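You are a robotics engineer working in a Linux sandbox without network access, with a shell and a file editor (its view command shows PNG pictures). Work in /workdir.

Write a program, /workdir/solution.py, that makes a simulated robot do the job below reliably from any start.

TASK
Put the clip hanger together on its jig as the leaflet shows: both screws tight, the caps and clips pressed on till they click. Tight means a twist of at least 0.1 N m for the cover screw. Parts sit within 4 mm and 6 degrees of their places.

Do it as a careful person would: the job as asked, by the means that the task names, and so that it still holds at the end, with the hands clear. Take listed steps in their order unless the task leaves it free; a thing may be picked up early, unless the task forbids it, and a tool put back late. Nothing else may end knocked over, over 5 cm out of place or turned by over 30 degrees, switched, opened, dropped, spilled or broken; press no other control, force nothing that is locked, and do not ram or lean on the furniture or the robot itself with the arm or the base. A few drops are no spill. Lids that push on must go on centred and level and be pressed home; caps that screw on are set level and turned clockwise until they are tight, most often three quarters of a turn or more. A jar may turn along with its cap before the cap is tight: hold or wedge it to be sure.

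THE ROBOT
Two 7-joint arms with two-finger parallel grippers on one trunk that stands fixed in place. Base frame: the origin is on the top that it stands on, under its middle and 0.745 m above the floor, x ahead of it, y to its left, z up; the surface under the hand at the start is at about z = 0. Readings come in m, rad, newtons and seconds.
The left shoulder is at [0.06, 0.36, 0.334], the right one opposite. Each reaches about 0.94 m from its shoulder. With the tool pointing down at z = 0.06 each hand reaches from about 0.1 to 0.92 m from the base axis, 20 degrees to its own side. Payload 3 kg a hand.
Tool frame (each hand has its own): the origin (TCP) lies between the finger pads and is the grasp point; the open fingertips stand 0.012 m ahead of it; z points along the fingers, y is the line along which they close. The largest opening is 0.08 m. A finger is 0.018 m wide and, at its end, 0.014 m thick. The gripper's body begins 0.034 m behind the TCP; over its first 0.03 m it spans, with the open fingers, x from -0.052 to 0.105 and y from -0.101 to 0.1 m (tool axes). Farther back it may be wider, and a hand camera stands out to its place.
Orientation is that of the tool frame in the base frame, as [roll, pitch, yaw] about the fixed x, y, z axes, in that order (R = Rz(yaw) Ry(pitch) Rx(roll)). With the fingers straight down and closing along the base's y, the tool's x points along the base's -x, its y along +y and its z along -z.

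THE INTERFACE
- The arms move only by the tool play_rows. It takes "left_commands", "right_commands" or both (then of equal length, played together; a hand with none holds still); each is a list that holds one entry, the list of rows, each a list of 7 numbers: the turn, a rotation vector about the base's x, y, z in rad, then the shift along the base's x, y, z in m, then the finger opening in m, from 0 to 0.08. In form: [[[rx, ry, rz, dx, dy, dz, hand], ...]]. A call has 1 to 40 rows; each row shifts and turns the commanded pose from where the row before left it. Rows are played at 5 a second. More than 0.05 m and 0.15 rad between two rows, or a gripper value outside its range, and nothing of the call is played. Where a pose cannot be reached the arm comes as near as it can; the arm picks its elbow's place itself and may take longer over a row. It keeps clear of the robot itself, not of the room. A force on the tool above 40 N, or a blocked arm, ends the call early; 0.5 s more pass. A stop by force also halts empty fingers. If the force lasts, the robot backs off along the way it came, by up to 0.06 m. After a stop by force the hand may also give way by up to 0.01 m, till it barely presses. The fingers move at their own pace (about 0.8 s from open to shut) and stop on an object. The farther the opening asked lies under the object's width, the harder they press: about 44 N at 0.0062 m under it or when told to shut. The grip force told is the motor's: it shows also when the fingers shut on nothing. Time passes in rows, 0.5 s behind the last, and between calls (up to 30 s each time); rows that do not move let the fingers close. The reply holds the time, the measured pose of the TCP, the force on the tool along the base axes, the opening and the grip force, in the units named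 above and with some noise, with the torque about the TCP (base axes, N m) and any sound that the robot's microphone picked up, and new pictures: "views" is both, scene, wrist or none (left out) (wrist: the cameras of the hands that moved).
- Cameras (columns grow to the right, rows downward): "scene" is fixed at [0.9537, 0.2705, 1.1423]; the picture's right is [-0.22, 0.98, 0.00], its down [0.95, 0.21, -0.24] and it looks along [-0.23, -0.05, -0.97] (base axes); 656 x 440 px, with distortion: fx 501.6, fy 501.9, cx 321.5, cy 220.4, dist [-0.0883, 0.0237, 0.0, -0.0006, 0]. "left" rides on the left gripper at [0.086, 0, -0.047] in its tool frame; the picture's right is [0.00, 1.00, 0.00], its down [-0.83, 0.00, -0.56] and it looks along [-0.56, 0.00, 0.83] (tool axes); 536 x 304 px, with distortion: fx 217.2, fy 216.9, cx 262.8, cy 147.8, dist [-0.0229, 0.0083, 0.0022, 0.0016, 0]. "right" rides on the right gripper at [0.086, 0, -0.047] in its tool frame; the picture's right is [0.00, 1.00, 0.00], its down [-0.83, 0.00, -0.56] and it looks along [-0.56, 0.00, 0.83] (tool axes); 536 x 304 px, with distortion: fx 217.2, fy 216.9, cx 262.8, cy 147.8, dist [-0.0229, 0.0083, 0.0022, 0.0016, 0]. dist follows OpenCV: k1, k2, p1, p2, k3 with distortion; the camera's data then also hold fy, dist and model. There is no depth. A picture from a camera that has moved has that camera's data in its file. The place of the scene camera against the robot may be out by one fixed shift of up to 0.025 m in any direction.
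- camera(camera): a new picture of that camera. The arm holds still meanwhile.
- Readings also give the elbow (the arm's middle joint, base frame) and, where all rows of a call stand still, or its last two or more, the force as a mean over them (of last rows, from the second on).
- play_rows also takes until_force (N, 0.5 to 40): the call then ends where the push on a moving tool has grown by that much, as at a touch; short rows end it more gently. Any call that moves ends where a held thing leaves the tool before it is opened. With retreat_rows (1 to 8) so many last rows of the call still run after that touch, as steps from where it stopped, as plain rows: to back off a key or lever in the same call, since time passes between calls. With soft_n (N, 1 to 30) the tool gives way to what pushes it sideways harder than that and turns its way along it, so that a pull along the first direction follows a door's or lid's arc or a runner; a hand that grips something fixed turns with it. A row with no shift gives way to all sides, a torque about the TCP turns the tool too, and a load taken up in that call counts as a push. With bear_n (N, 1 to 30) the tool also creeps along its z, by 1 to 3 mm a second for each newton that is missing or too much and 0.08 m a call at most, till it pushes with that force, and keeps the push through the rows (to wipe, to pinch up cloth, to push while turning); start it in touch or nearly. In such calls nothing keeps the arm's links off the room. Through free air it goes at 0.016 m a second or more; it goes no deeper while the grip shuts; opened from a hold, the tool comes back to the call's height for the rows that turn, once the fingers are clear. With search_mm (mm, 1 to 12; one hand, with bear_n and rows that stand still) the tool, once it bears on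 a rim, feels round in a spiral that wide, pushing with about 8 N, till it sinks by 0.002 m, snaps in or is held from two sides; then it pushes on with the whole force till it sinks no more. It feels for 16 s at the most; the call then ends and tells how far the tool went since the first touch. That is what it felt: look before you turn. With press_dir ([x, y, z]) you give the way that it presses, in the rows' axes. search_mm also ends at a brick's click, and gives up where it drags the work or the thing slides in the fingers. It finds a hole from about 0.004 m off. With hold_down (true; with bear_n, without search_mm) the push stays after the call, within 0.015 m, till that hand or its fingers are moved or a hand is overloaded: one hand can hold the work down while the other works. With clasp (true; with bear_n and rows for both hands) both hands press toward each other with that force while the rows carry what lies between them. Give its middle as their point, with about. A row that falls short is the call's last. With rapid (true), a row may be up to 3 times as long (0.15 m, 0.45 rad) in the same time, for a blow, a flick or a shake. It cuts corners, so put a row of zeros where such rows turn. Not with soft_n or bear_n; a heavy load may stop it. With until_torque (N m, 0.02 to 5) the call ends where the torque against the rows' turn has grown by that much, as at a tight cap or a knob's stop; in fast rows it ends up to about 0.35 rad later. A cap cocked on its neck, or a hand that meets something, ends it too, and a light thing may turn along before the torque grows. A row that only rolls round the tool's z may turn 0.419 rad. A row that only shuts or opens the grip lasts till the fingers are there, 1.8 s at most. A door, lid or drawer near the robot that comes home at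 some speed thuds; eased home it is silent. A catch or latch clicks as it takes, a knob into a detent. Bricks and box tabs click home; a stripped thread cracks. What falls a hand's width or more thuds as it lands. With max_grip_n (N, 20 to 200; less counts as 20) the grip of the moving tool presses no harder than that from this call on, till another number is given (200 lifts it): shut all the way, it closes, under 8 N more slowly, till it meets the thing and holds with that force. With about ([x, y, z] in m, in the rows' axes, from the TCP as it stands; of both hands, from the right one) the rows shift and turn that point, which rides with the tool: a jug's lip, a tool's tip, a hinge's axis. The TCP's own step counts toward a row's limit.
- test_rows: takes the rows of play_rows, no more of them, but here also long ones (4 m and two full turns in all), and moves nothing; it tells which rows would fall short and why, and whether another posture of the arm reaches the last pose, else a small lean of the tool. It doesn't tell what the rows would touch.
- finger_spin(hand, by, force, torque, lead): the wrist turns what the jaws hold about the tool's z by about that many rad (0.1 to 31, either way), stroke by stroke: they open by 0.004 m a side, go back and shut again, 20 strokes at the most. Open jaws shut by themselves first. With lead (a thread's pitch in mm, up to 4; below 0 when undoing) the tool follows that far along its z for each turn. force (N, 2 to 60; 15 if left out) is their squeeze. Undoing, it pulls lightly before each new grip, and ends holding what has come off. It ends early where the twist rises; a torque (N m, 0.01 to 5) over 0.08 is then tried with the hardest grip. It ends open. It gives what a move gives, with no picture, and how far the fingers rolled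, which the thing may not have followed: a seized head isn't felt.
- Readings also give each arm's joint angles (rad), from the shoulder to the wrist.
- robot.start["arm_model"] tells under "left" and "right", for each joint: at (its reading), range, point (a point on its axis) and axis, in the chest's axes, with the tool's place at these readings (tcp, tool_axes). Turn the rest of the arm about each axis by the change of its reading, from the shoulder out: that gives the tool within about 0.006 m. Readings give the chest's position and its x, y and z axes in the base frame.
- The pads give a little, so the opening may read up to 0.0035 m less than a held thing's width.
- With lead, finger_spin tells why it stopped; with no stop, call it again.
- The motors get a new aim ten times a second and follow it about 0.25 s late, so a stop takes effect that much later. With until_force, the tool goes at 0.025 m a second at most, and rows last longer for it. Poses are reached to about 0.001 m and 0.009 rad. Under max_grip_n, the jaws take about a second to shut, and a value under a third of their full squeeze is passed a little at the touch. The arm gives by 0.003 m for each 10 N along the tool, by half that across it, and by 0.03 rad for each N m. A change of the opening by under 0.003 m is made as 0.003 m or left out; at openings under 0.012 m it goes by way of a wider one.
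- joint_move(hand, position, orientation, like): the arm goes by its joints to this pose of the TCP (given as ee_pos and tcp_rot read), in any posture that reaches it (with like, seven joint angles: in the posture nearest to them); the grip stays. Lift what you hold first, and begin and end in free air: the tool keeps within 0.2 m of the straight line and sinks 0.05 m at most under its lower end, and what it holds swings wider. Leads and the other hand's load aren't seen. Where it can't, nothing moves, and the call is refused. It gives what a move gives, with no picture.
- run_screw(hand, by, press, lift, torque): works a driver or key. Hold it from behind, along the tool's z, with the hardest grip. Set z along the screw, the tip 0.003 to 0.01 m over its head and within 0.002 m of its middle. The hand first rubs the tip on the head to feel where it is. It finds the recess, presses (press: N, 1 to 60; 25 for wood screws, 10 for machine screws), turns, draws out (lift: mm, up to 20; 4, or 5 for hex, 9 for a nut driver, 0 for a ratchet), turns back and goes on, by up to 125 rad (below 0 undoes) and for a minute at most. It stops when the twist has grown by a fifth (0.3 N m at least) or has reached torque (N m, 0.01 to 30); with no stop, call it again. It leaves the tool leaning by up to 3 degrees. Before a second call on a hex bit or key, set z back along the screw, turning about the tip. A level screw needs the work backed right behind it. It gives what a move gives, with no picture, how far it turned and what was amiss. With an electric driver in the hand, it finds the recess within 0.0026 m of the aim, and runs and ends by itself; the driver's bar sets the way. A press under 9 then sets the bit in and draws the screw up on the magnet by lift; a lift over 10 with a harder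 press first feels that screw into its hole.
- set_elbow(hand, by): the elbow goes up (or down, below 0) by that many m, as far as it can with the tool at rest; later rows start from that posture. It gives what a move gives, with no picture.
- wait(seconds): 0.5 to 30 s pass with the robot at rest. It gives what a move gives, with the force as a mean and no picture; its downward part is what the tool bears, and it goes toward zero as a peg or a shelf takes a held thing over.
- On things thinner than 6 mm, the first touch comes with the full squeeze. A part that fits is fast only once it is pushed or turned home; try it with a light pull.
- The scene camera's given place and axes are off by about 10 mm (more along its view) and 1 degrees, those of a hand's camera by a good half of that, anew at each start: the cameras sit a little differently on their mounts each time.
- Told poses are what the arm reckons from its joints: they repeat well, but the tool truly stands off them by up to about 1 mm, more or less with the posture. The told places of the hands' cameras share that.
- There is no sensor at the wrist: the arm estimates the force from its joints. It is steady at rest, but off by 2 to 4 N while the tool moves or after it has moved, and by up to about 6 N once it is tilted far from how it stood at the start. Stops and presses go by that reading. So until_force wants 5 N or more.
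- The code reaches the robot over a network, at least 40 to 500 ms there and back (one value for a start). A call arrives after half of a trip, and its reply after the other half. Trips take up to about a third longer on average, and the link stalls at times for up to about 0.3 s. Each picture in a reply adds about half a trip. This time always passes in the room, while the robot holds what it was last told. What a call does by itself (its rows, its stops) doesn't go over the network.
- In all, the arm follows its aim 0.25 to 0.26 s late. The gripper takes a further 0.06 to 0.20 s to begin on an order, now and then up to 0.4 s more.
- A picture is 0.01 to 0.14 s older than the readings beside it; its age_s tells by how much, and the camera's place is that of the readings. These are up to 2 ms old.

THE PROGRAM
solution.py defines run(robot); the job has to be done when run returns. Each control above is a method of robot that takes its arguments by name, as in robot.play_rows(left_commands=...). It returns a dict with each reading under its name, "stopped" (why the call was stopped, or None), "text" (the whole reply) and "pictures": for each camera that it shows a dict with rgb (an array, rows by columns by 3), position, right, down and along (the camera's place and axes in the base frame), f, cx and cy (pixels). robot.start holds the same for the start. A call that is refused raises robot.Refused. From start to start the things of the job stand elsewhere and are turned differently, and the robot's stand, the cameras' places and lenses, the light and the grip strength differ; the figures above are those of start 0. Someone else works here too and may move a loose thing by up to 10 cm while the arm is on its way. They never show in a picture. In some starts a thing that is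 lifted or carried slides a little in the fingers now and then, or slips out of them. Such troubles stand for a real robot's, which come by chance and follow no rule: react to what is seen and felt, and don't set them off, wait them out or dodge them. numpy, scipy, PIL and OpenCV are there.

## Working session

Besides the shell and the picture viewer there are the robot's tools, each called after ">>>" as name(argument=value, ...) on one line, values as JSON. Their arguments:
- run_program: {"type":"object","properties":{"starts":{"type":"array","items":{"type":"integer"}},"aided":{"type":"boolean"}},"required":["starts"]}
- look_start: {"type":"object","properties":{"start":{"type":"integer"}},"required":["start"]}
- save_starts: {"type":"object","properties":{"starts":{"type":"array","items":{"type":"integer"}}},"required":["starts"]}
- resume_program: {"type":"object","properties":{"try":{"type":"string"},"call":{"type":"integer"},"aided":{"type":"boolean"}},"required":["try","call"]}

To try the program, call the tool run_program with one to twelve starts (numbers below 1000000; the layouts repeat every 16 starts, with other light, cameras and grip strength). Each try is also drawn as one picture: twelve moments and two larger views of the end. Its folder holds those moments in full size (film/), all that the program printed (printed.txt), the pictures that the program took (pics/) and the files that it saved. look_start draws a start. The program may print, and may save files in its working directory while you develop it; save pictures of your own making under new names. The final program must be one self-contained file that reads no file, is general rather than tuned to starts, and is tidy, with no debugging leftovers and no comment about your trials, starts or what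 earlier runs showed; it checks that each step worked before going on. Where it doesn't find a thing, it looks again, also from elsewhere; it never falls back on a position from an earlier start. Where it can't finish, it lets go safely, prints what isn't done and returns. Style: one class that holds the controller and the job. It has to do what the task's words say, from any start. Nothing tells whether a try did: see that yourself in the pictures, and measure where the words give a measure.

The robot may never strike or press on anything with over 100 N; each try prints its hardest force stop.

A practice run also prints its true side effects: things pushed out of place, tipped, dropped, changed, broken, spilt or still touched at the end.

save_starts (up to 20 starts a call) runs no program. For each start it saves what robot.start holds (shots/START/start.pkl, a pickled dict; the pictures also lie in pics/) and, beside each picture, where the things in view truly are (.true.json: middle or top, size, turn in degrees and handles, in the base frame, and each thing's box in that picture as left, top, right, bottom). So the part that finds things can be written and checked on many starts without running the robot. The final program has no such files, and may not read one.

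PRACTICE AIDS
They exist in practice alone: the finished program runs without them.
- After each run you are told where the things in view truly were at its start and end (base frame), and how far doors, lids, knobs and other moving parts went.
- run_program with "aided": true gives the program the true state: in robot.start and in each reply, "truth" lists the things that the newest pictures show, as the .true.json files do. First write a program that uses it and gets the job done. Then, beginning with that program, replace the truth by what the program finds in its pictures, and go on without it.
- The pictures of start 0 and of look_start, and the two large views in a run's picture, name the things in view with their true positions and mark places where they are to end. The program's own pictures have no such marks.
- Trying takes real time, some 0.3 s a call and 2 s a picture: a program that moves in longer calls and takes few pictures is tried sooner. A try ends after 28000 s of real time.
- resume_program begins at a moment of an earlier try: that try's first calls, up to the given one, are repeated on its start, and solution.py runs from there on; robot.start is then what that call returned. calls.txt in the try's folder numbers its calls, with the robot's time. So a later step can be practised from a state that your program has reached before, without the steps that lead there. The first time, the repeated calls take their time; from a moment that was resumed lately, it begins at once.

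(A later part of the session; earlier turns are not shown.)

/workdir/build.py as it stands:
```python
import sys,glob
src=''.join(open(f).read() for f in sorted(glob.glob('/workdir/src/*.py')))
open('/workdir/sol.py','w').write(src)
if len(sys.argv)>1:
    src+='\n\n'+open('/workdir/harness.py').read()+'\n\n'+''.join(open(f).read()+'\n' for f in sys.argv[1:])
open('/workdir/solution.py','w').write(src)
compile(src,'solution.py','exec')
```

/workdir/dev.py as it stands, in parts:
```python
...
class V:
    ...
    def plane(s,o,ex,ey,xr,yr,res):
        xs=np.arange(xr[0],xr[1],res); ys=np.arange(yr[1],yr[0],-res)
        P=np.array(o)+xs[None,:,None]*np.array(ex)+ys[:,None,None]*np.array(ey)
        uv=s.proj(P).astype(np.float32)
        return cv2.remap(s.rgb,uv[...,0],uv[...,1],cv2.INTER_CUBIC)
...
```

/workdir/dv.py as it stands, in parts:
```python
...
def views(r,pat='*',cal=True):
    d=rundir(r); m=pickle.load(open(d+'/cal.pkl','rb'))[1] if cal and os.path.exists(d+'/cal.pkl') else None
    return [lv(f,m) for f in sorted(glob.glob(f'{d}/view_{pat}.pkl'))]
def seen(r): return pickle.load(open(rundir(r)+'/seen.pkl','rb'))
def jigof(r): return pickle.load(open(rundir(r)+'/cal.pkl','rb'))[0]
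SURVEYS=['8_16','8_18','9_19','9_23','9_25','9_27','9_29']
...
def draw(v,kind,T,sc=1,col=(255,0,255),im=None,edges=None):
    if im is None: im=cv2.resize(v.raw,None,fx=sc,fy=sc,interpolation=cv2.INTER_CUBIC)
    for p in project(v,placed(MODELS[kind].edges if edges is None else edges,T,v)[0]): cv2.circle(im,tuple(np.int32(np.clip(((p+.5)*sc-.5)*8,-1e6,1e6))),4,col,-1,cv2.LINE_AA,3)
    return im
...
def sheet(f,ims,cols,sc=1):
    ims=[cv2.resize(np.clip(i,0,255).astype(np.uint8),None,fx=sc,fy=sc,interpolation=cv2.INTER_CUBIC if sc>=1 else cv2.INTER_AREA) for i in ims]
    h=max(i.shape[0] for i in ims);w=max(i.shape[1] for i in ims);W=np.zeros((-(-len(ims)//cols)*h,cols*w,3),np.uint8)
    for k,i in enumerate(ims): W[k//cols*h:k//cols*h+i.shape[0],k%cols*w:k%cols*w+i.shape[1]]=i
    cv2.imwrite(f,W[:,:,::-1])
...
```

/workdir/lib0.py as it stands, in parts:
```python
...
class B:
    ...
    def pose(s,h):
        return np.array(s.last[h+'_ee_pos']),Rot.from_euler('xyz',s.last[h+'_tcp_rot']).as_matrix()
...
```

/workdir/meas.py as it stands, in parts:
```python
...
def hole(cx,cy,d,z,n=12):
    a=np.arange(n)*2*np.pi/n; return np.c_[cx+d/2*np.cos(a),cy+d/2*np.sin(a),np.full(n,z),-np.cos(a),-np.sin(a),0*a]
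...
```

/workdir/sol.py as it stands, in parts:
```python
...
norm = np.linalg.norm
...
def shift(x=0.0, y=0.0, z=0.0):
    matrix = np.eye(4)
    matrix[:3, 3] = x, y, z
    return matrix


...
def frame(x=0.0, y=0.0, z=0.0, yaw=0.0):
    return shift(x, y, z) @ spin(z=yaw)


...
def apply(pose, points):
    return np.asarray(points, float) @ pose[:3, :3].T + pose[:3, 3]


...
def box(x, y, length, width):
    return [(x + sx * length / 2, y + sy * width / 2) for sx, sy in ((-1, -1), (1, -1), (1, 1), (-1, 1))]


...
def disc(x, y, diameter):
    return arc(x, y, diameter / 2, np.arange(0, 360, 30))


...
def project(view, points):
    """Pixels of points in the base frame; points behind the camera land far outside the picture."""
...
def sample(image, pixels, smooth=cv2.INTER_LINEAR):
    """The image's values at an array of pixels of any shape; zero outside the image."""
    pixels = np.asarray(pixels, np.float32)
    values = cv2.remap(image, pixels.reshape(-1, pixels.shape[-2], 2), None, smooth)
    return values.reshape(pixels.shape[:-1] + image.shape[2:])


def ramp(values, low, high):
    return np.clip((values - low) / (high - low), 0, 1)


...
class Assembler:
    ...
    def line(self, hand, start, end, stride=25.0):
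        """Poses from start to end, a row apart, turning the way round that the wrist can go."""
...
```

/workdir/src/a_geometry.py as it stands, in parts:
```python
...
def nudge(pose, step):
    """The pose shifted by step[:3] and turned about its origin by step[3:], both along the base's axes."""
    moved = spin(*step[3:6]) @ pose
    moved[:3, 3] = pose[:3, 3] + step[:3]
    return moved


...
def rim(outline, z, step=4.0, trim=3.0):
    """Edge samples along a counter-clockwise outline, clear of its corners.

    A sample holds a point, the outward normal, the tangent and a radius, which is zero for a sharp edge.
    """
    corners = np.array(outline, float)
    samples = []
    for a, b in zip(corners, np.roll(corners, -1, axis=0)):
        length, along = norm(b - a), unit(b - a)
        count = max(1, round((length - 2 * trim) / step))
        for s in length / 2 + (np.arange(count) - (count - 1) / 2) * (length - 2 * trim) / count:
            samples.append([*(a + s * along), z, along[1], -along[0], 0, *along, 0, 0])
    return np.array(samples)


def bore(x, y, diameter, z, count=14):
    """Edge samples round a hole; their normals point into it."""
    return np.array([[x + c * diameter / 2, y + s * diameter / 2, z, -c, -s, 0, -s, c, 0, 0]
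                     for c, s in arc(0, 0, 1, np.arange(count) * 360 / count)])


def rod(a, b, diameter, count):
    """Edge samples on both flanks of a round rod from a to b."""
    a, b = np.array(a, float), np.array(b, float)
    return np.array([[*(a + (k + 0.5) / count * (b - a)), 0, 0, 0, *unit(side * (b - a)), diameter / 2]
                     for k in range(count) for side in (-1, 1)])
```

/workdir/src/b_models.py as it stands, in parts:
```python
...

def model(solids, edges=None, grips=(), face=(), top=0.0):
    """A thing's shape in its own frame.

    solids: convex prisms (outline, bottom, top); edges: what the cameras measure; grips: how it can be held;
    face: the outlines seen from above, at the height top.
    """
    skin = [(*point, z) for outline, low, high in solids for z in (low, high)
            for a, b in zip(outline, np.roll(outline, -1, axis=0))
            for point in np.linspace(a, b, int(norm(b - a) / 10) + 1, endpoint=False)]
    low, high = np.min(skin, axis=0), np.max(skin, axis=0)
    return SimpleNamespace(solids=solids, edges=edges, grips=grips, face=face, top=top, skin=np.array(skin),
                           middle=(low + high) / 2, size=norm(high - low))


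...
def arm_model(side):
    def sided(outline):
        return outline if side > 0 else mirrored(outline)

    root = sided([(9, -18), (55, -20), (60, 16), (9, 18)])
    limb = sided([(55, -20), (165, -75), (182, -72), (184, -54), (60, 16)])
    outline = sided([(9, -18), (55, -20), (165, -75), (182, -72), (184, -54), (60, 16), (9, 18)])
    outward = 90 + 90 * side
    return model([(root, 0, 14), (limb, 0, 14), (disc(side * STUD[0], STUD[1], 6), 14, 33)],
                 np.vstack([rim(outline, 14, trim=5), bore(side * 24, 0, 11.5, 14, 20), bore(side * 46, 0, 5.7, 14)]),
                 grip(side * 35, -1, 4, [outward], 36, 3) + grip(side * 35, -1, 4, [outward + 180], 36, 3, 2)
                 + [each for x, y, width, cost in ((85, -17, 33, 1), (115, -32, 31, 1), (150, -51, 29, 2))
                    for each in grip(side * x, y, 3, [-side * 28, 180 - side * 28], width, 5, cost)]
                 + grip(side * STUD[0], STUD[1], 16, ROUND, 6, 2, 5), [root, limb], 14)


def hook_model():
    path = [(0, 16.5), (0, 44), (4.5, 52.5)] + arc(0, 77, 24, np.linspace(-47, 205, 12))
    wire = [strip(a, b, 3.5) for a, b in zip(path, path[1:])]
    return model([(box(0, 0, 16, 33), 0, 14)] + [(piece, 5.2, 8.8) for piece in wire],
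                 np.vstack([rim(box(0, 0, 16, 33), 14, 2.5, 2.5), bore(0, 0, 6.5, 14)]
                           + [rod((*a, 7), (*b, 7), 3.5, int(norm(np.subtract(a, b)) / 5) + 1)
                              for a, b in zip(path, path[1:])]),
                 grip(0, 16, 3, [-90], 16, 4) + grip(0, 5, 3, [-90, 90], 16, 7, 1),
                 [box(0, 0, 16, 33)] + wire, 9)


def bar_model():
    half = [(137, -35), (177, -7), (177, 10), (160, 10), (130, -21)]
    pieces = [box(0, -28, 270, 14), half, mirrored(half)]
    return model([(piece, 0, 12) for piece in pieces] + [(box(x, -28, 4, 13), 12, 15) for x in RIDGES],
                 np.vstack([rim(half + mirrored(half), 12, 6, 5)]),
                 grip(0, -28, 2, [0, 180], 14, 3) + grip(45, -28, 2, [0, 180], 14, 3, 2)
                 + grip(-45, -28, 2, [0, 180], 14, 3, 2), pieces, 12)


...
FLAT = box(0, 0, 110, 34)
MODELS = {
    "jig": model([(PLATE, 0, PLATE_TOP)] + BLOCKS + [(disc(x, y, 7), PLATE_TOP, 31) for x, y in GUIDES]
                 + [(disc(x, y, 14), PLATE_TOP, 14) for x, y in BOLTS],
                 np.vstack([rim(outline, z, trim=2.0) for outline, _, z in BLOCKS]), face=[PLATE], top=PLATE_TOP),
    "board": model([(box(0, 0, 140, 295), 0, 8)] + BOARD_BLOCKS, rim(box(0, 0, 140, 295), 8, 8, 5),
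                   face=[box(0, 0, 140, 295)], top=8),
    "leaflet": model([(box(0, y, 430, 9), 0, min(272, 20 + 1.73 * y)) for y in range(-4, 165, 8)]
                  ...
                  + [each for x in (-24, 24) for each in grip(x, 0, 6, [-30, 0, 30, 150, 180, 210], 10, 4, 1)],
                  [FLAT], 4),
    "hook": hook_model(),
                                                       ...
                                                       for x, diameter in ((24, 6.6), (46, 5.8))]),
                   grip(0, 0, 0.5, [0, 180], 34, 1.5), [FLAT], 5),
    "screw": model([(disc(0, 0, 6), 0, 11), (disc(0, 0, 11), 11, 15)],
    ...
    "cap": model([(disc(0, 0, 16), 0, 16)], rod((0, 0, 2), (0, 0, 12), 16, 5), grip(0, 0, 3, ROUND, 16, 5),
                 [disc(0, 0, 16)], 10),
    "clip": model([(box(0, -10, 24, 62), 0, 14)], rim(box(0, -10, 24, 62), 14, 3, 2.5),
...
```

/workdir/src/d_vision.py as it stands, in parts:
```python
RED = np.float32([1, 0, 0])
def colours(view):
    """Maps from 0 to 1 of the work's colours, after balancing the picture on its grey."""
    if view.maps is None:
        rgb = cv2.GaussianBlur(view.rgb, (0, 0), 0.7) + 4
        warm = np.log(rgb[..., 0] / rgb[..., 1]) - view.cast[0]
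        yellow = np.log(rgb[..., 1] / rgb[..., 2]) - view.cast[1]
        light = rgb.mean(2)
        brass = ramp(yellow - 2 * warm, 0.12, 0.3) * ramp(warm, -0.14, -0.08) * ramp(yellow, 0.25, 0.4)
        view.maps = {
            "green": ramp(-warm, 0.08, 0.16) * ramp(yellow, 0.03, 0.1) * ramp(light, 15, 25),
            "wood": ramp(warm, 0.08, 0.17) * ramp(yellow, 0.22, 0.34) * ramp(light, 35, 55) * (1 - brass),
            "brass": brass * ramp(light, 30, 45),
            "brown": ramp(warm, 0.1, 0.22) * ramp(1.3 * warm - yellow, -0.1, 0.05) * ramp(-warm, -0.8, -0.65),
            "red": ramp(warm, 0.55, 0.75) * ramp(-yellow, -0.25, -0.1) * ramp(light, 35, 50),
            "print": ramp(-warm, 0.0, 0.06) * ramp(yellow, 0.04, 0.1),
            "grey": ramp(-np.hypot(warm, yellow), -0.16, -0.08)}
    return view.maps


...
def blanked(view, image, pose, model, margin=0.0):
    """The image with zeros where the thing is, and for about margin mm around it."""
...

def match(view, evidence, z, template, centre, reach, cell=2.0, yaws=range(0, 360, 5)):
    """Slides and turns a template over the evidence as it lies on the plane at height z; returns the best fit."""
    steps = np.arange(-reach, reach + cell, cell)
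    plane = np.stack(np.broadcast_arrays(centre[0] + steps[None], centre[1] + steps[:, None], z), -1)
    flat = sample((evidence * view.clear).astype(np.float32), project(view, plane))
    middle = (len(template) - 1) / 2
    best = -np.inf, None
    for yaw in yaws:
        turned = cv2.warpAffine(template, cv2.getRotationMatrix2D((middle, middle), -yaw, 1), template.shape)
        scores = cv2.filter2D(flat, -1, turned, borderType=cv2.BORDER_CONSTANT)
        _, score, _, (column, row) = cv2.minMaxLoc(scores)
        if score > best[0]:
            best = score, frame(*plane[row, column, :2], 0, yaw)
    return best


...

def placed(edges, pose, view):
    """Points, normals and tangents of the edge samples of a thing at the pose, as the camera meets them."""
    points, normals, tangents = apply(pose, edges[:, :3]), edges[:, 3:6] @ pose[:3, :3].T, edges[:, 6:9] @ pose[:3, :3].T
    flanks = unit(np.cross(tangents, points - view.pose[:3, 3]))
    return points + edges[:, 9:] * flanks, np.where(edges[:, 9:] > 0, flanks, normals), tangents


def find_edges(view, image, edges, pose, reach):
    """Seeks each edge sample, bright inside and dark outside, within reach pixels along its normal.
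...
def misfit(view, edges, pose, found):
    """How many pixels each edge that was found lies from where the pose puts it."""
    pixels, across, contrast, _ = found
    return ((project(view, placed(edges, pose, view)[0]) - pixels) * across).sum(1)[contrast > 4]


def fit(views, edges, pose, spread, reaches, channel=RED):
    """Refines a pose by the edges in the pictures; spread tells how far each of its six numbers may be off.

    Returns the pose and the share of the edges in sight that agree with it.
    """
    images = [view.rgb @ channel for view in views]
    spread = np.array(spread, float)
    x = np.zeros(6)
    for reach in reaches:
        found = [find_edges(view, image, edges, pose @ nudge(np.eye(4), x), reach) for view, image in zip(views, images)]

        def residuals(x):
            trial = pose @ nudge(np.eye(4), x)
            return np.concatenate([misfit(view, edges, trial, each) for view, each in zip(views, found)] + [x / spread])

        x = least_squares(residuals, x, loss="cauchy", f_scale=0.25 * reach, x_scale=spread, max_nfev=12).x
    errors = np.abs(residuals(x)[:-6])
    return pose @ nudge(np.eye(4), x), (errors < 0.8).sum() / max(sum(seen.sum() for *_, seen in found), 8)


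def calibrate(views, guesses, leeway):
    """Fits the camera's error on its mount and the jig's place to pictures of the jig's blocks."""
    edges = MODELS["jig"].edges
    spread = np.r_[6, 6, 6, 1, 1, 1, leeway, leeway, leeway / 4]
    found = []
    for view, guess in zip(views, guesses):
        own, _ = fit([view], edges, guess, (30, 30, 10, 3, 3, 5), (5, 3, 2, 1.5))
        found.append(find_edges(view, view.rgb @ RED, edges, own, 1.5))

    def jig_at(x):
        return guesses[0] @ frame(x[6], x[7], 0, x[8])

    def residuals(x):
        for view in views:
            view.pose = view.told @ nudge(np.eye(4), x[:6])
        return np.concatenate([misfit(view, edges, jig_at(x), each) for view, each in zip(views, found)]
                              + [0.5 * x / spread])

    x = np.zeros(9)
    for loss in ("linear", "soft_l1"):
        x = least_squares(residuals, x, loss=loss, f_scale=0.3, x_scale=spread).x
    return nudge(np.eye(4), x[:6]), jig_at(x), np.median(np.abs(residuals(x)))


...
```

```bash
cd /workdir && python3 - <<'E'
s=open('src/d_vision.py').read()
a=s.index('def match(view'); b=s.index('def placed')
s=s[:a]+'''def plane(centre, reach, cell, z):
    """A square grid of points on the level plane at height z; x grows with the column and y with the row."""
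    steps = np.arange(-reach, reach + cell, cell)
    return np.stack(np.broadcast_arrays(centre[0] + steps[None], centre[1] + steps[:, None], z), -1)


def match(layers, grid, yaws, count=1, apart=30.0):
    """Slides and turns templates over maps on a grid; layers holds pairs of a map and its template.

    Returns the best places as pairs of a score and a pose.
    """
    best, turns = np.full(grid.shape[:2], -9, np.float32), np.zeros(grid.shape[:2])
    for yaw in yaws:
        scores = 0
        for flat, template in layers:
            middle = (len(template) - 1) / 2
            turned = cv2.warpAffine(template, cv2.getRotationMatrix2D((middle, middle), -yaw, 1), template.shape)
            scores = scores + cv2.filter2D(flat, -1, turned, borderType=cv2.BORDER_CONSTANT)
        turns[scores > best] = yaw
        best = np.maximum(best, scores)
    places = []
    for _ in range(count):
        index = np.unravel_index(best.argmax(), best.shape)
        places.append((float(best[index]), frame(*grid[index][:2], 0, turns[index])))
        best[norm(grid[..., :2] - grid[index][:2], axis=2) < apart] = -9
    return places


def stencil(outlines, cell, band=6.0, slack=2.0):
    """A template that is positive inside the outlines and negative in a band around them; a perfect fit gives 1."""
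    fine = cell / 3
    half = 3 * int((max(norm(outline, axis=1).max() for outline in outlines) + slack + band) / cell + 2) + 1
    inside = np.zeros((2 * half + 1,) * 2, np.uint8)
    for outline in outlines:
        cv2.fillPoly(inside, [np.round((np.array(outline) / fine + half) * 16).astype(np.int32)], 1, shift=4)
    away = ndimage.distance_transform_edt(1 - inside) * fine
    around = (away > slack) & (away <= slack + band)
    weights = np.float32(0.5 * inside / inside.sum() - 0.5 * around / around.sum())
    return 9 * cv2.resize(weights, None, fx=1 / 3, fy=1 / 3, interpolation=cv2.INTER_AREA)


def spot(view, usable, kind, centre, reach, floor, cell, count=1):
    """The likeliest places of a part that lies at the height floor, by its colour."""
    part = MODELS[kind]
    evidence = np.minimum(sum(colours(view)[colour] for colour in COLOURS[kind]), 1)
    grid = plane(centre, reach + part.size / 2, cell, floor + part.top)
    flat = sample(np.float32((2 * evidence - 1) * usable), project(view, grid))
    template = stencil([np.array(outline) - part.middle[:2] for outline in part.face], cell)
    yaws = np.linspace(0, part.turn, int(part.turn * part.size / cell / 200) + 1, endpoint=False)
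    places = match([(flat, template)], grid, yaws, count)
    return [(score, pose @ shift(*-part.middle[:2], floor)) for score, pose in places]


'''+s[b:]
open('src/d_vision.py','w').write(s)
s=open('src/b_models.py').read()
s=s.replace("face=(), top=0.0):","face=(), top=0.0, turn=360):").replace("face=face, top=top, skin","face=face, top=top, turn=turn, skin")
s=s.replace("face: the outlines seen from above, at the height top.","face: the outlines seen from above, at about the height top; turn: the turn after which it looks the same.")
s=s.replace("5), [root, limb], 14)","5), [root, limb], 9)").replace("[box(0, 0, 16, 33)] + wire, 9)","[box(0, 0, 16, 33)] + wire, 6)").replace("pieces, 12)","pieces, 7)")
s=s.replace("face=[box(0, 0, 140, 295)], top=8)","face=[box(0, 0, 140, 295)], top=6, turn=180)").replace("[FLAT], 4),","[FLAT], 3, 180),").replace("[FLAT], 5),","[FLAT], 3, 180),").replace("[disc(0, 0, 16)], 10),","[disc(0, 0, 16)], 8, 1),")
s+='''COLOURS = {"jig": ["green", "wood"], "board": ["wood", "brass"], "yoke": ["brass"], "hook": ["brass"],
           "right arm": ["wood"], "left arm": ["wood"], "cover": ["brass"], "bar": ["brown"], "cap": ["brass"]}
'''
open('src/b_models.py','w').write(s)
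E
python3 build.py; cat > t2.py <<'E'
exec(open('dv.py').read())
kinds=['board','yoke','hook','right arm','left arm','cover','bar','cap']
for r in SURVEYS:
    S=seen(r); J=jigof(r); L=[T for k,T,p,t in S if k=='leaflet'][0]
    vs=views(r,'*find')+views(r,'*high')+views(r,'*leaf')
    res={k:[] for k in kinds}; t0=time.time()
    for v in vs:
        us=blanked(v,v.clear,L,MODELS['leaflet'])
        for k in kinds:
            tr=[(T,p) for kk,T,p,t in S if kk==k or {kk,k}=={'yoke','cover'}]
            for s,T in spot(v,us,k,v.pose[:2,3],420,{'cover':18,'yoke':8}.get(k,0),3.0,3):
                c=apply(T,MODELS[k].middle); d=min(norm(c[:2]-p[:2]) for _,p in tr)
                res[k].append((round(s,2),round(d),v.name[:3]))
    print(r,round(time.time()-t0))
    for k in kinds: print('  ',k,'true',[(s,d) for s,d,n in sorted(res[k])[::-1] if d<20][:5],'false',[(s,d,n) for s,d,n in sorted(res[k])[::-1] if d>=20][:2])
E
python3 t2.py
```

```text
8_16 16
   board true [(0.94, 3), (0.85, 4), (0.65, 1)] false [(0.71, 27, '024'), (0.67, 54, '024')]
   yoke true [(0.95, 9), (0.93, 2), (0.92, 2), (0.84, 3)] false [(0.61, 29, '024'), (0.61, 28, '025')]
   hook true [(0.52, 5), (0.39, 3)] false [(0.41, 86, '024'), (0.37, 87, '025')]
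   right arm true [(0.5, 5)] false [(0.56, 233, '004'), (0.54, 252, '024')]
   left arm true [(0.63, 9), (0.62, 5)] false [(0.52, 481, '004'), (0.5, 35, '004')]
   cover true [(0.95, 3), (0.95, 1), (0.93, 3), (0.8, 11)] false [(0.61, 27, '025'), (0.6, 29, '024')]
   bar true [(0.75, 3), (0.53, 3), (0.39, 3)] false [(0.45, 33, '005'), (0.41, 44, '005')]
   cap true [(0.77, 3), (0.74, 2), (0.74, 2), (0.73, 2), (0.73, 1)] false [(0.65, 194, '024'), (0.61, 194, '025')]
8_18 16
   board true [(0.92, 2), (0.86, 1), (0.67, 1)] false [(0.69, 32, '023'), (0.69, 29, '023')]
   yoke true [(0.94, 1), (0.93, 2), (0.92, 1), (0.9, 10), (0.9, 1)] false [(0.6, 31, '024'), (0.6, 30, '023')]
   hook true [(0.43, 8), (0.4, 16)] false [(0.36, 92, '023'), (0.35, 192, '004')]
   right arm true [(0.5, 3), (0.32, 5)] false [(0.52, 469, '004'), (0.49, 476, '004')]
   left arm true [(0.51, 8), (0.43, 14)] false [(0.52, 42, '004'), (0.47, 98, '004')]
   cover true [(0.96, 1), (0.93, 2), (0.92, 2), (0.87, 10), (0.86, 4)] false [(0.59, 30, '004'), (0.59, 29, '023')]
   bar true [(0.76, 2), (0.65, 2), (0.54, 1)] false [(0.46, 31, '005'), (0.42, 40, '005')]
   cap true [(0.75, 1), (0.65, 1), (0.64, 4), (0.61, 1), (0.58, 2)] false [(0.66, 394, '023'), (0.48, 413, '004')]
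9_19 17
   board true [(0.92, 2), (0.89, 1), (0.73, 6)] false [(0.69, 37, '024'), (0.69, 28, '023')]
   yoke true [(0.89, 2), (0.88, 10), (0.88, 1), (0.88, 1), (0.85, 4)] false [(0.58, 29, '023'), (0.57, 32, '024')]
   hook true [(0.53, 1), (0.46, 5)] false [(0.41, 84, '023'), (0.4, 78, '024')]
   right arm true [(0.57, 15)] false [(0.57, 375, '024'), (0.55, 380, '004')]
   left arm true [(0.72, 2), (0.7, 5), (0.69, 2), (0.48, 3)] false [(0.6, 341, '004'), (0.55, 28, '024')]
   cover true [(0.92, 0), (0.91, 0), (0.87, 11), (0.87, 2), (0.84, 2)] false [(0.57, 31, '004'), (0.57, 30, '023')]
   bar true [(0.44, 7), (0.26, 4)] false [(0.44, 33, '005'), (0.42, 34, '005')]
   cap true [(0.73, 2), (0.73, 1), (0.64, 2)] false [(0.66, 305, '024'), (0.66, 300, '023')]
9_23 16
   board true [(0.95, 2), (0.87, 3), (0.69, 1)] false [(0.7, 32, '026'), (0.7, 28, '026')]
   yoke true [(0.89, 9), (0.89, 3), (0.88, 1), (0.68, 5), (0.66, 8)] false [(0.58, 29, '026'), (0.57, 33, '004')]
   hook true [(0.4, 3), (0.37, 3), (0.37, 2), (0.26, 4)] false [(0.34, 360, '026'), (0.34, 200, '027')]
   right arm true [(0.54, 3), (0.52, 7)] false [(0.56, 499, '004'), (0.55, 496, '027')]
   left arm true [(0.72, 3), (0.72, 2), (0.72, 1), (0.3, 6)] false [(0.55, 28, '027'), (0.53, 31, '004')]
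   cover true [(0.92, 2), (0.91, 3), (0.9, 3), (0.65, 9), (0.63, 15)] false [(0.59, 28, '026'), (0.58, 27, '027')]
   bar true [(0.77, 0), (0.55, 4), (0.4, 4)] false [(0.47, 30, '005'), (0.42, 42, '005')]
   cap true [(0.77, 2), (0.71, 1), (0.67, 3), (0.67, 2), (0.62, 1)] false [(0.61, 404, '026'), (0.57, 123, '027')]
9_25 16
   board true [(0.89, 1), (0.72, 9), (0.51, 11)] false [(0.69, 31, '024'), (0.64, 31, '024')]
   yoke true [(0.89, 15), (0.89, 1), (0.88, 11), (0.88, 2), (0.86, 9)] false [(0.57, 37, '025'), (0.56, 30, '024')]
   hook true [(0.53, 2), (0.38, 6)] false [(0.36, 90, '024'), (0.35, 90, '025')]
   right arm true [(0.47, 5), (0.42, 3)] false [(0.56, 513, '024'), (0.56, 505, '004')]
   left arm true [(0.73, 6), (0.72, 6), (0.69, 1), (0.39, 6)] false [(0.55, 25, '004'), (0.51, 32, '024')]
   cover true [(0.9, 3), (0.89, 11), (0.88, 3), (0.87, 16), (0.86, 3)] false [(0.59, 29, '024'), (0.56, 28, '025')]
   bar true [(0.77, 3), (0.57, 8), (0.45, 8)] false [(0.48, 33, '005'), (0.43, 42, '005')]
   cap true [(0.73, 4), (0.7, 10), (0.66, 4)] false [(0.66, 647, '025'), (0.63, 658, '024')]
9_27 16
   board true [(0.83, 1), (0.76, 1), (0.55, 4)] false [(0.59, 30, '024'), (0.59, 29, '004')]
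   yoke true [(0.95, 3), (0.92, 3), (0.91, 9), (0.67, 7)] false [(0.62, 29, '025'), (0.61, 28, '024')]
   hook true [(0.35, 3)] false [(0.36, 87, '024'), (0.35, 280, '004')]
   right arm true [(0.25, 6)] false [(0.46, 635, '004'), (0.45, 657, '025')]
   left arm true [] false [(0.49, 288, '004'), (0.44, 343, '025')]
   cover true [(0.95, 1), (0.94, 1), (0.94, 1), (0.64, 11)] false [(0.59, 30, '025'), (0.59, 30, '025')]
   bar true [(0.77, 3), (0.47, 3), (0.43, 2)] false [(0.46, 32, '005'), (0.42, 57, '005')]
   cap true [(0.8, 2), (0.78, 1), (0.78, 0), (0.77, 1), (0.7, 2)] false [(0.64, 412, '024'), (0.49, 349, '024')]
9_29 16
   board true [(0.93, 3), (0.84, 4), (0.62, 2)] false [(0.71, 29, '026'), (0.68, 31, '026')]
   yoke true [(0.94, 2), (0.93, 3), (0.88, 7)] false [(0.6, 32, '026'), (0.6, 31, '027')]
   hook true [(0.42, 5), (0.42, 2)] false [(0.38, 83, '026'), (0.35, 236, '026')]
   right arm true [] false [(0.63, 439, '027'), (0.61, 451, '026')]
   left arm true [(0.76, 3), (0.74, 2), (0.64, 1), (0.43, 8)] false [(0.54, 33, '026'), (0.52, 34, '027')]
   cover true [(0.94, 2), (0.93, 3), (0.93, 2)] false [(0.6, 27, '026'), (0.59, 32, '004')]
   bar true [(0.67, 3), (0.67, 2), (0.53, 6)] false [(0.47, 35, '006'), (0.44, 33, '006')]
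   cap true [(0.76, 4), (0.75, 3), (0.75, 3), (0.74, 5), (0.71, 6)] false [(0.61, 464, '027'), (0.61, 463, '026')]
```

```bash
cd /workdir && cat > t3.py <<'E'
exec(open('dv.py').read())
def chroma(v):
    rgb=cv2.GaussianBlur(v.rgb,(0,0),0.7)+4
    return np.dstack([np.log(rgb[...,0]/rgb[...,1])-v.cast[0],np.log(rgb[...,1]/rgb[...,2])-v.cast[1],rgb.mean(2)])
pts={'right arm':[(x,-(x-60)*0.54-3,14) for x in (75,90,140,150)]+[(35,10,14),(35,-10,14)],'left arm':[(-x,-(x-60)*0.54-3,14) for x in (75,90,105,120,140,150)],'bar':[(x,-28,12) for x in (-50,-25,0,25,50)],
 'cover':[(x,y,5) for x in(-35,-10,10,35) for y in (-8,8)],'yoke':[(x,y,4) for x in(-35,-10,10,35) for y in (-9,9)],'board':[(x,y,8) for x in (-5,5) for y in (-100,-50,0,50,80)],'cap':[(0,0,9)],'clip':[(0,y,14) for y in (-30,-20,0,10)]}
D={}
for r in SURVEYS:
    S=seen(r)
    for v in views(r):
        if v.camera=='scene': continue
        c=chroma(v)
        for k,T,p,t in S:
            if k in pts:
                px=project(v,apply(T,pts[k]))[None]; ok=sample(v.clear,px)[0]>.99
                if ok.any() and norm(p-v.pose[:3,3])<450: D.setdefault((k,r,v.camera),[]).append(sample(c,px)[0][ok])
        px=project(v,apply(jigof(r),[(x,y,12) for x in (-90,0,90) for y in (-80,55)]))[None]; ok=sample(v.clear,px)[0]>.99
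        if ok.any(): D.setdefault(('plate',r,v.camera),[]).append(sample(c,px)[0][ok])
im=np.full((700,1000,3),255,np.uint8)
col={'right arm':(0,140,255),'left arm':(0,140,255),'bar':(0,0,120),'cover':(0,200,200),'yoke':(0,160,160),'cap':(255,0,0),'board':(200,0,200),'clip':(100,100,100),'plate':(0,160,0)}
for (k,r,c),L in D.items():
    for w,y,l in np.vstack(L): cv2.circle(im,(int(400+w*800),int(620-y*450)),1,col[k],-1)
for w in np.arange(-.4,.7,.1): cv2.line(im,(int(400+w*800),0),(int(400+w*800),700),(220,220,220)); cv2.putText(im,'%.1f'%w,(int(400+w*800),695),0,.4,(0,0,0))
for y in np.arange(-.1,1.4,.1): cv2.line(im,(0,int(620-y*450)),(1000,int(620-y*450)),(220,220,220)); cv2.putText(im,'%.1f'%y,(0,int(620-y*450)),0,.4,(0,0,0))
cv2.imwrite('v/a.png',im)
for k in ('right arm','board','bar','cover'):
    print(k,[(r,c[0],np.median(np.vstack(L),0).round(2).tolist()) for (kk,r,c),L in D.items() if kk==k and len(L)>3])
E
python3 t3.py
```

```text
right arm [('8_16', 'l', [0.25, 0.46000000834465027, 136.0]), ('8_18', 'l', [0.1899999976158142, 0.4099999964237213, 169.8699951171875]), ('9_19', 'l', [0.25, 0.4699999988079071, 118.37000274658203]), ('9_19', 'r', [0.25999999046325684, 0.4699999988079071, 119.52999877929688]), ('9_23', 'l', [0.23999999463558197, 0.4699999988079071, 138.6300048828125]), ('9_25', 'l', [0.2800000011920929, 0.47999998927116394, 114.41999816894531]), ('9_27', 'l', [0.1899999976158142, 0.4300000071525574, 161.33999633789062]), ('9_29', 'l', [0.1899999976158142, 0.4099999964237213, 164.2100067138672])]
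board [('8_16', 'r', [0.30000001192092896, 0.49000000953674316, 102.19999694824219]), ('8_18', 'r', [0.25, 0.44999998807907104, 139.39999389648438]), ('9_19', 'r', [0.2800000011920929, 0.4699999988079071, 119.48999786376953]), ('9_23', 'r', [0.27000001072883606, 0.4699999988079071, 127.77999877929688]), ('9_25', 'r', [0.3100000023841858, 0.49000000953674316, 97.79000091552734]), ('9_27', 'r', [0.23999999463558197, 0.46000000834465027, 148.0800018310547]), ('9_29', 'r', [0.23000000417232513, 0.4399999976158142, 145.07000732421875])]
bar [('8_16', 'l', [0.38999998569488525, 0.3199999928474426, 42.540000915527344]), ('8_18', 'l', [0.3499999940395355, 0.2800000011920929, 64.12999725341797]), ('9_19', 'l', [0.4099999964237213, 0.33000001311302185, 40.36000061035156]), ('9_23', 'l', [0.3799999952316284, 0.3199999928474426, 49.95000076293945]), ('9_25', 'l', [0.38999998569488525, 0.4000000059604645, 36.279998779296875]), ('9_27', 'l', [0.3799999952316284, 0.33000001311302185, 56.939998626708984]), ('9_29', 'l', [0.36000001430511475, 0.30000001192092896, 63.15999984741211])]
cover [('8_16', 'r', [0.20999999344348907, 0.8399999737739563, 123.77999877929688]), ('8_18', 'r', [0.1599999964237213, 0.75, 154.47999572753906]), ('9_19', 'r', [0.17000000178813934, 0.8100000023841858, 143.6999969482422]), ('9_23', 'r', [0.18000000715255737, 0.800000011920929, 134.41000366210938]), ('9_25', 'r', [0.23999999463558197, 0.8999999761581421, 104.58999633789062]), ('9_27', 'r', [0.1599999964237213, 0.7799999713897705, 152.1999969482422]), ('9_29', 'r', [0.15000000596046448, 0.7599999904632568, 155.77999877929688])]
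```

View /workdir/v/a.png

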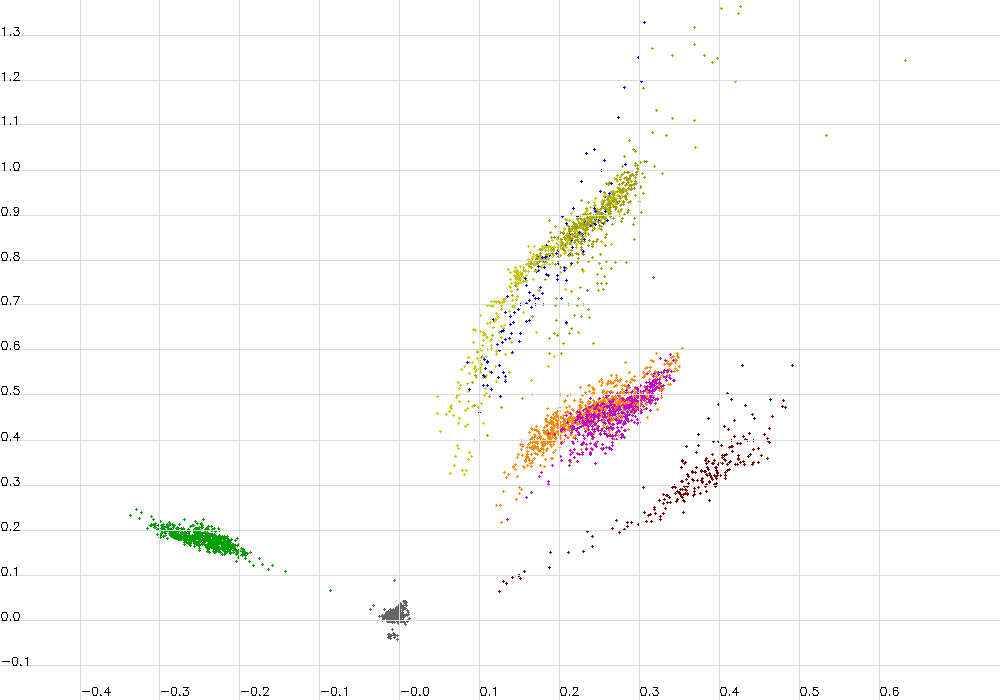

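```bash
cd /workdir && cat > t3.py <<'E'
exec(open('dv.py').read())
ims=[]
for r,pat in (('8_18','*nearrightarm'),('8_18','005_high'),('9_29','004_find'),('9_25','*nearleftarm')):
    v=views(r,pat)[0]; im=v.raw.copy()
    for k,T,p,t in seen(r):
        if k in('right arm','left arm','bar','hook'): im=draw(v,k,T,im=im)
    m=colours(v); ims+=[im,255*np.dstack([m['wood'],m['brass'],m['brown']])]
sheet('v/a.png',ims,4,0.9)
E
python3 t3.py
```

```text
(no output)
```

View /workdir/v/a.png

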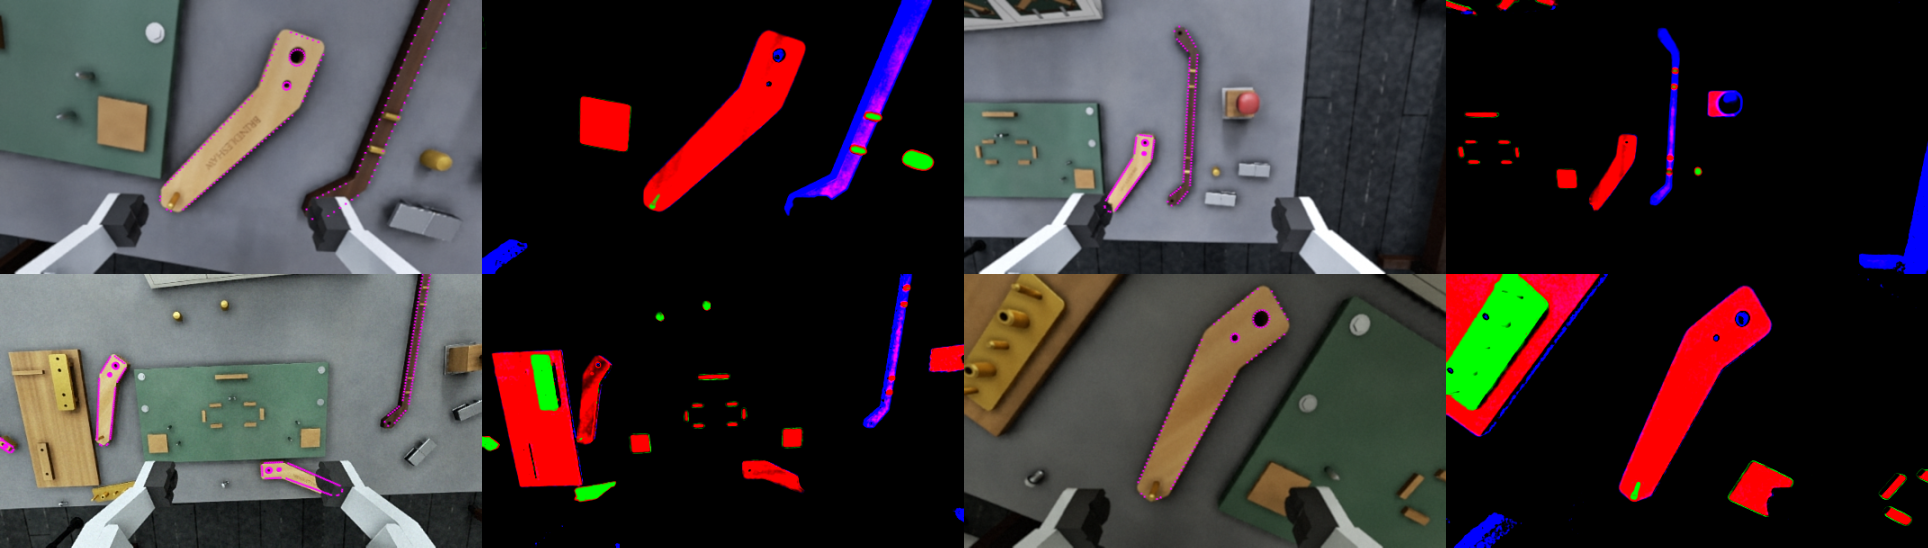

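```bash
cd /workdir && python3 - <<'E'
s=open('src/d_vision.py').read()
a=s.index('        brass = ramp'); b=s.index('            "red"')
s=s[:a]+'''        brass = ramp(yellow - 2 * warm, 0.12, 0.26) * ramp(warm, -0.1, -0.04) * ramp(yellow, 0.2, 0.35)
        brown = ramp(1.2 * warm - yellow, -0.06, 0.03)
        view.maps = {
            "green": ramp(-warm, 0.08, 0.16) * ramp(yellow, 0.03, 0.1) * ramp(light, 15, 25),
            "wood": ramp(warm, 0.04, 0.11) * ramp(yellow, 0.14, 0.26) * ramp(light, 25, 45) * (1 - brass) * (1 - brown),
            "brass": brass * ramp(light, 25, 40),
            "brown": brown * ramp(warm, 0.1, 0.22) * ramp(-warm, -0.8, -0.65),
'''+s[b:]
a=s.index('def spot('); b=s.index('def placed')
s=s[:a]+'''def evidence(view, kind):
    return np.minimum(sum(colours(view)[colour] for colour in COLOURS[kind]), 1).astype(np.float32)


def mosaic(views, images, usable, grid):
    """The images laid out on the grid; where they overlap, the one that looks straight down counts most."""
    total, weights = 0, 1e-9
    for view, image, mask in zip(views, images, usable):
        pixels = project(view, grid)
        steepness = (view.pose[2, 3] / norm(grid - view.pose[:3, 3], axis=2)) ** 8
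        weight = np.float32(steepness * (sample(mask, pixels) > 0.99))
        total, weights = total + weight * sample(image, pixels), weights + weight
    return np.float32(total / weights)


def spot(views, usable, kind, centre, reach, floor, cell):
    """The likeliest place of a part that lies at the height floor, by its colour, and its score."""
    part = MODELS[kind]
    grid = plane(centre, reach + part.size / 2, cell, floor + part.top)
    flat = mosaic(views, [2 * evidence(view, kind) - 1 for view in views], usable, grid)
    template = stencil([np.array(outline) - part.middle[:2] for outline in part.face], cell)
    yaws = np.linspace(0, part.turn, int(part.turn * part.size / cell / 200) + 1, endpoint=False)
    score, pose = match([(flat, template)], grid, yaws)[0]
    return score, pose @ shift(*-part.middle[:2], floor)


'''+s[b:]
a=s.index('def fit(views'); b=s.index('def calibrate')
s=s[:a]+'''def outline_of(part, pose, view):
    """The edge samples on a part's silhouette: the sides that face the camera end at their lower edge."""
    points, normals, _ = placed(part.contour, pose, view)
    edges = part.contour.copy()
    edges[(((view.pose[:3, 3] - points) * normals).sum(1) > 0) & edges[:, 3:6].any(1), 2] = 0
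    return edges


def fit(layers, pose, spread, reaches):
    """Refines a pose by edges; layers holds triples of a view, an image of it and the edge samples to seek there.

    spread tells how far each of the pose's six numbers may be off, along the thing's own axes.
    Returns the pose and the share of the edges in sight that agree with it.
    """
    spread = np.array(spread, float)
    x = np.zeros(6)
    for reach in reaches:
        found = [find_edges(view, image, edges, pose @ nudge(np.eye(4), x), reach) for view, image, edges in layers]

        def residuals(x):
            trial = pose @ nudge(np.eye(4), x)
            return np.concatenate([misfit(view, edges, trial, each) for (view, _, edges), each in zip(layers, found)]
                                  + [x / spread])

        x = least_squares(residuals, x, loss="cauchy", f_scale=0.25 * max(reach, 2), x_scale=spread, max_nfev=10).x
    errors = np.abs(residuals(x)[:-6])
    return pose @ nudge(np.eye(4), x), (errors < 1.0).sum() / max(sum(seen.sum() for *_, seen in found), 8)


'''+s[b:]
s=s.replace("fit([view], edges, guess, (30","fit([(view, view.rgb @ RED, edges)], guess, (30")
open('src/d_vision.py','w').write(s)
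s=open('src/b_models.py').read()
s=s.replace("    return SimpleNamespace(solids=solids, edges=edges,","    contour = None if edges is None else edges[edges[:, 10] == 0]\n    return SimpleNamespace(solids=solids, edges=edges, contour=contour,")
open('src/b_models.py','w').write(s)
s=open('src/a_geometry.py').read()
s=s.replace("*along, 0, 0])","*along, 0, 0, 0])").replace("0, -s, c, 0, 0]","0, -s, c, 0, 0, 1]").replace("diameter / 2]\n                     for k","diameter / 2, 0]\n                     for k")
s=s.replace("A sample holds a point, the outward normal, the tangent and a radius, which is zero for a sharp edge.","A sample holds a point, the outward normal, the tangent, a radius (zero for a sharp edge) and a 1 for a hole.")
open('src/a_geometry.py','w').write(s)
s=open('src/d_vision.py').read()
s=s.replace("edges[:, 9:] * flanks, np.where(edges[:, 9:] > 0","edges[:, 9:10] * flanks, np.where(edges[:, 9:10] > 0")
open('src/d_vision.py','w').write(s)
E
python3 build.py; cat > t2.py <<'E'
exec(open('dv.py').read())
order=[('board',1),('cover',2),('left arm',1),('right arm',1),('bar',1),('hook',1),('cap',2)]
for r in SURVEYS:
    S=seen(r); J=jigof(r); known=[(k,T) for k,T,p,t in S if k in('leaflet','screwdriver')]+[('jig',J)]
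    vs=views(r,'*find')+views(r,'*high')+views(r,'*leaf'); t0=time.time(); out=[]
    for k,n in order:
        for i in range(n+1):
            us=[]
            for v in vs:
                u=v.clear
                for kk,T in known:
                    if kk in('leaflet','screwdriver') or set(COLOURS[kk][:2 if kk=='jig' else 1])&set(COLOURS[k]): u=blanked(v,u,T,MODELS[kk],4)
                us.append(u)
            s,T=spot(vs,us,k,J[:2,3],620,{'cover':12}.get(k,0),3.0)
            tr=[p for kk,_,p,t in S if kk==k or {kk,k}=={'yoke','cover'}]; d=min(norm(apply(T,MODELS[k].middle)[:2]-p[:2]) for p in tr)
            if i<n: known.append((k,T)); out.append(f'{k} {s:.2f}/{d:.0f}')
            else: out.append(f'({s:.2f})')
    print(r,round(time.time()-t0),' '.join(out))
E
python3 t2.py
```

```text
8_16 14 board 0.93/2 (0.28) cover 0.93/1 cover 0.84/7 (0.25) left arm 0.58/10 (0.41) right arm 0.48/6 (0.24) bar 0.74/4 (0.23) hook 0.51/3 (0.21) cap 0.79/1 cap 0.77/1 (0.34)
8_18 14 board 0.89/2 (0.31) cover 0.92/2 cover 0.89/1 (0.26) left arm 0.46/31 (0.46) right arm 0.52/3 (0.24) bar 0.75/0 (0.24) hook 0.44/9 (0.21) cap 0.73/1 cap 0.68/1 (0.35)
9_19 13 board 0.91/2 (0.30) cover 0.88/2 cover 0.86/1 (0.26) left arm 0.69/3 (0.56) right arm 0.55/13 (0.23) bar 0.47/8 (0.24) hook 0.56/1 (0.24) cap 0.73/1 cap 0.35/376 (0.29)
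9_23 14 board 0.94/2 (0.30) cover 0.87/1 cover 0.70/6 (0.26) left arm 0.72/0 (0.46) right arm 0.54/5 (0.25) bar 0.73/0 (0.25) hook 0.48/2 (0.23) cap 0.74/1 cap 0.73/1 (0.35)
9_25 14 board 0.86/1 (0.25) cover 0.87/1 cover 0.86/3 (0.39) left arm 0.72/0 (0.42) right arm 0.45/4 (0.36) bar 0.73/3 (0.27) hook 0.58/3 (0.21) cap 0.79/4 cap 0.76/2 (0.36)
9_27 14 board 0.81/2 (0.31) cover 0.90/2 cover 0.66/4 (0.29) left arm 0.41/414 (0.38) right arm 0.33/379 (0.23) bar 0.76/2 (0.22) hook 0.44/2 (0.23) cap 0.81/1 cap 0.78/1 (0.30)
9_29 14 board 0.90/3 (0.29) cover 0.93/0 cover 0.56/10 (0.26) left arm 0.80/2 (0.29) right arm 0.28/4 (0.24) bar 0.68/2 (0.25) hook 0.45/1 (0.25) cap 0.72/3 cap 0.69/4 (0.31)
```

```bash
cd /workdir && cat > t3.py <<'E'
exec(open('dv.py').read())
ims=[]
for r in ('8_18','9_27'):
    J=jigof(r); vs=views(r,'*find')+views(r,'*high')+views(r,'*leaf')
    g=plane(J[:2,3],620,2.,9)[:,200:450].transpose(1,0,2)
    f=mosaic(vs,[evidence(v,'left arm') for v in vs],[v.clear for v in vs],g)
    c=np.dstack([mosaic(vs,[np.ascontiguousarray(v.rgb[...,k]) for v in vs],[v.clear for v in vs],g) for k in range(3)])
    ims+=[c,np.dstack([f*255]*3)]
p=MODELS['right arm']; t=stencil([np.array(o)-p.middle[:2] for o in p.face],3.0); print(t[t>0].sum(),t[t<0].sum())
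ims.append(cv2.resize(np.dstack([128+127*t/t.max()]*3),None,fx=3,fy=3))
sheet('v/a.png',ims,2,1.2)
E
python3 t3.py
```

```text
0.49744546 -0.49744546
```

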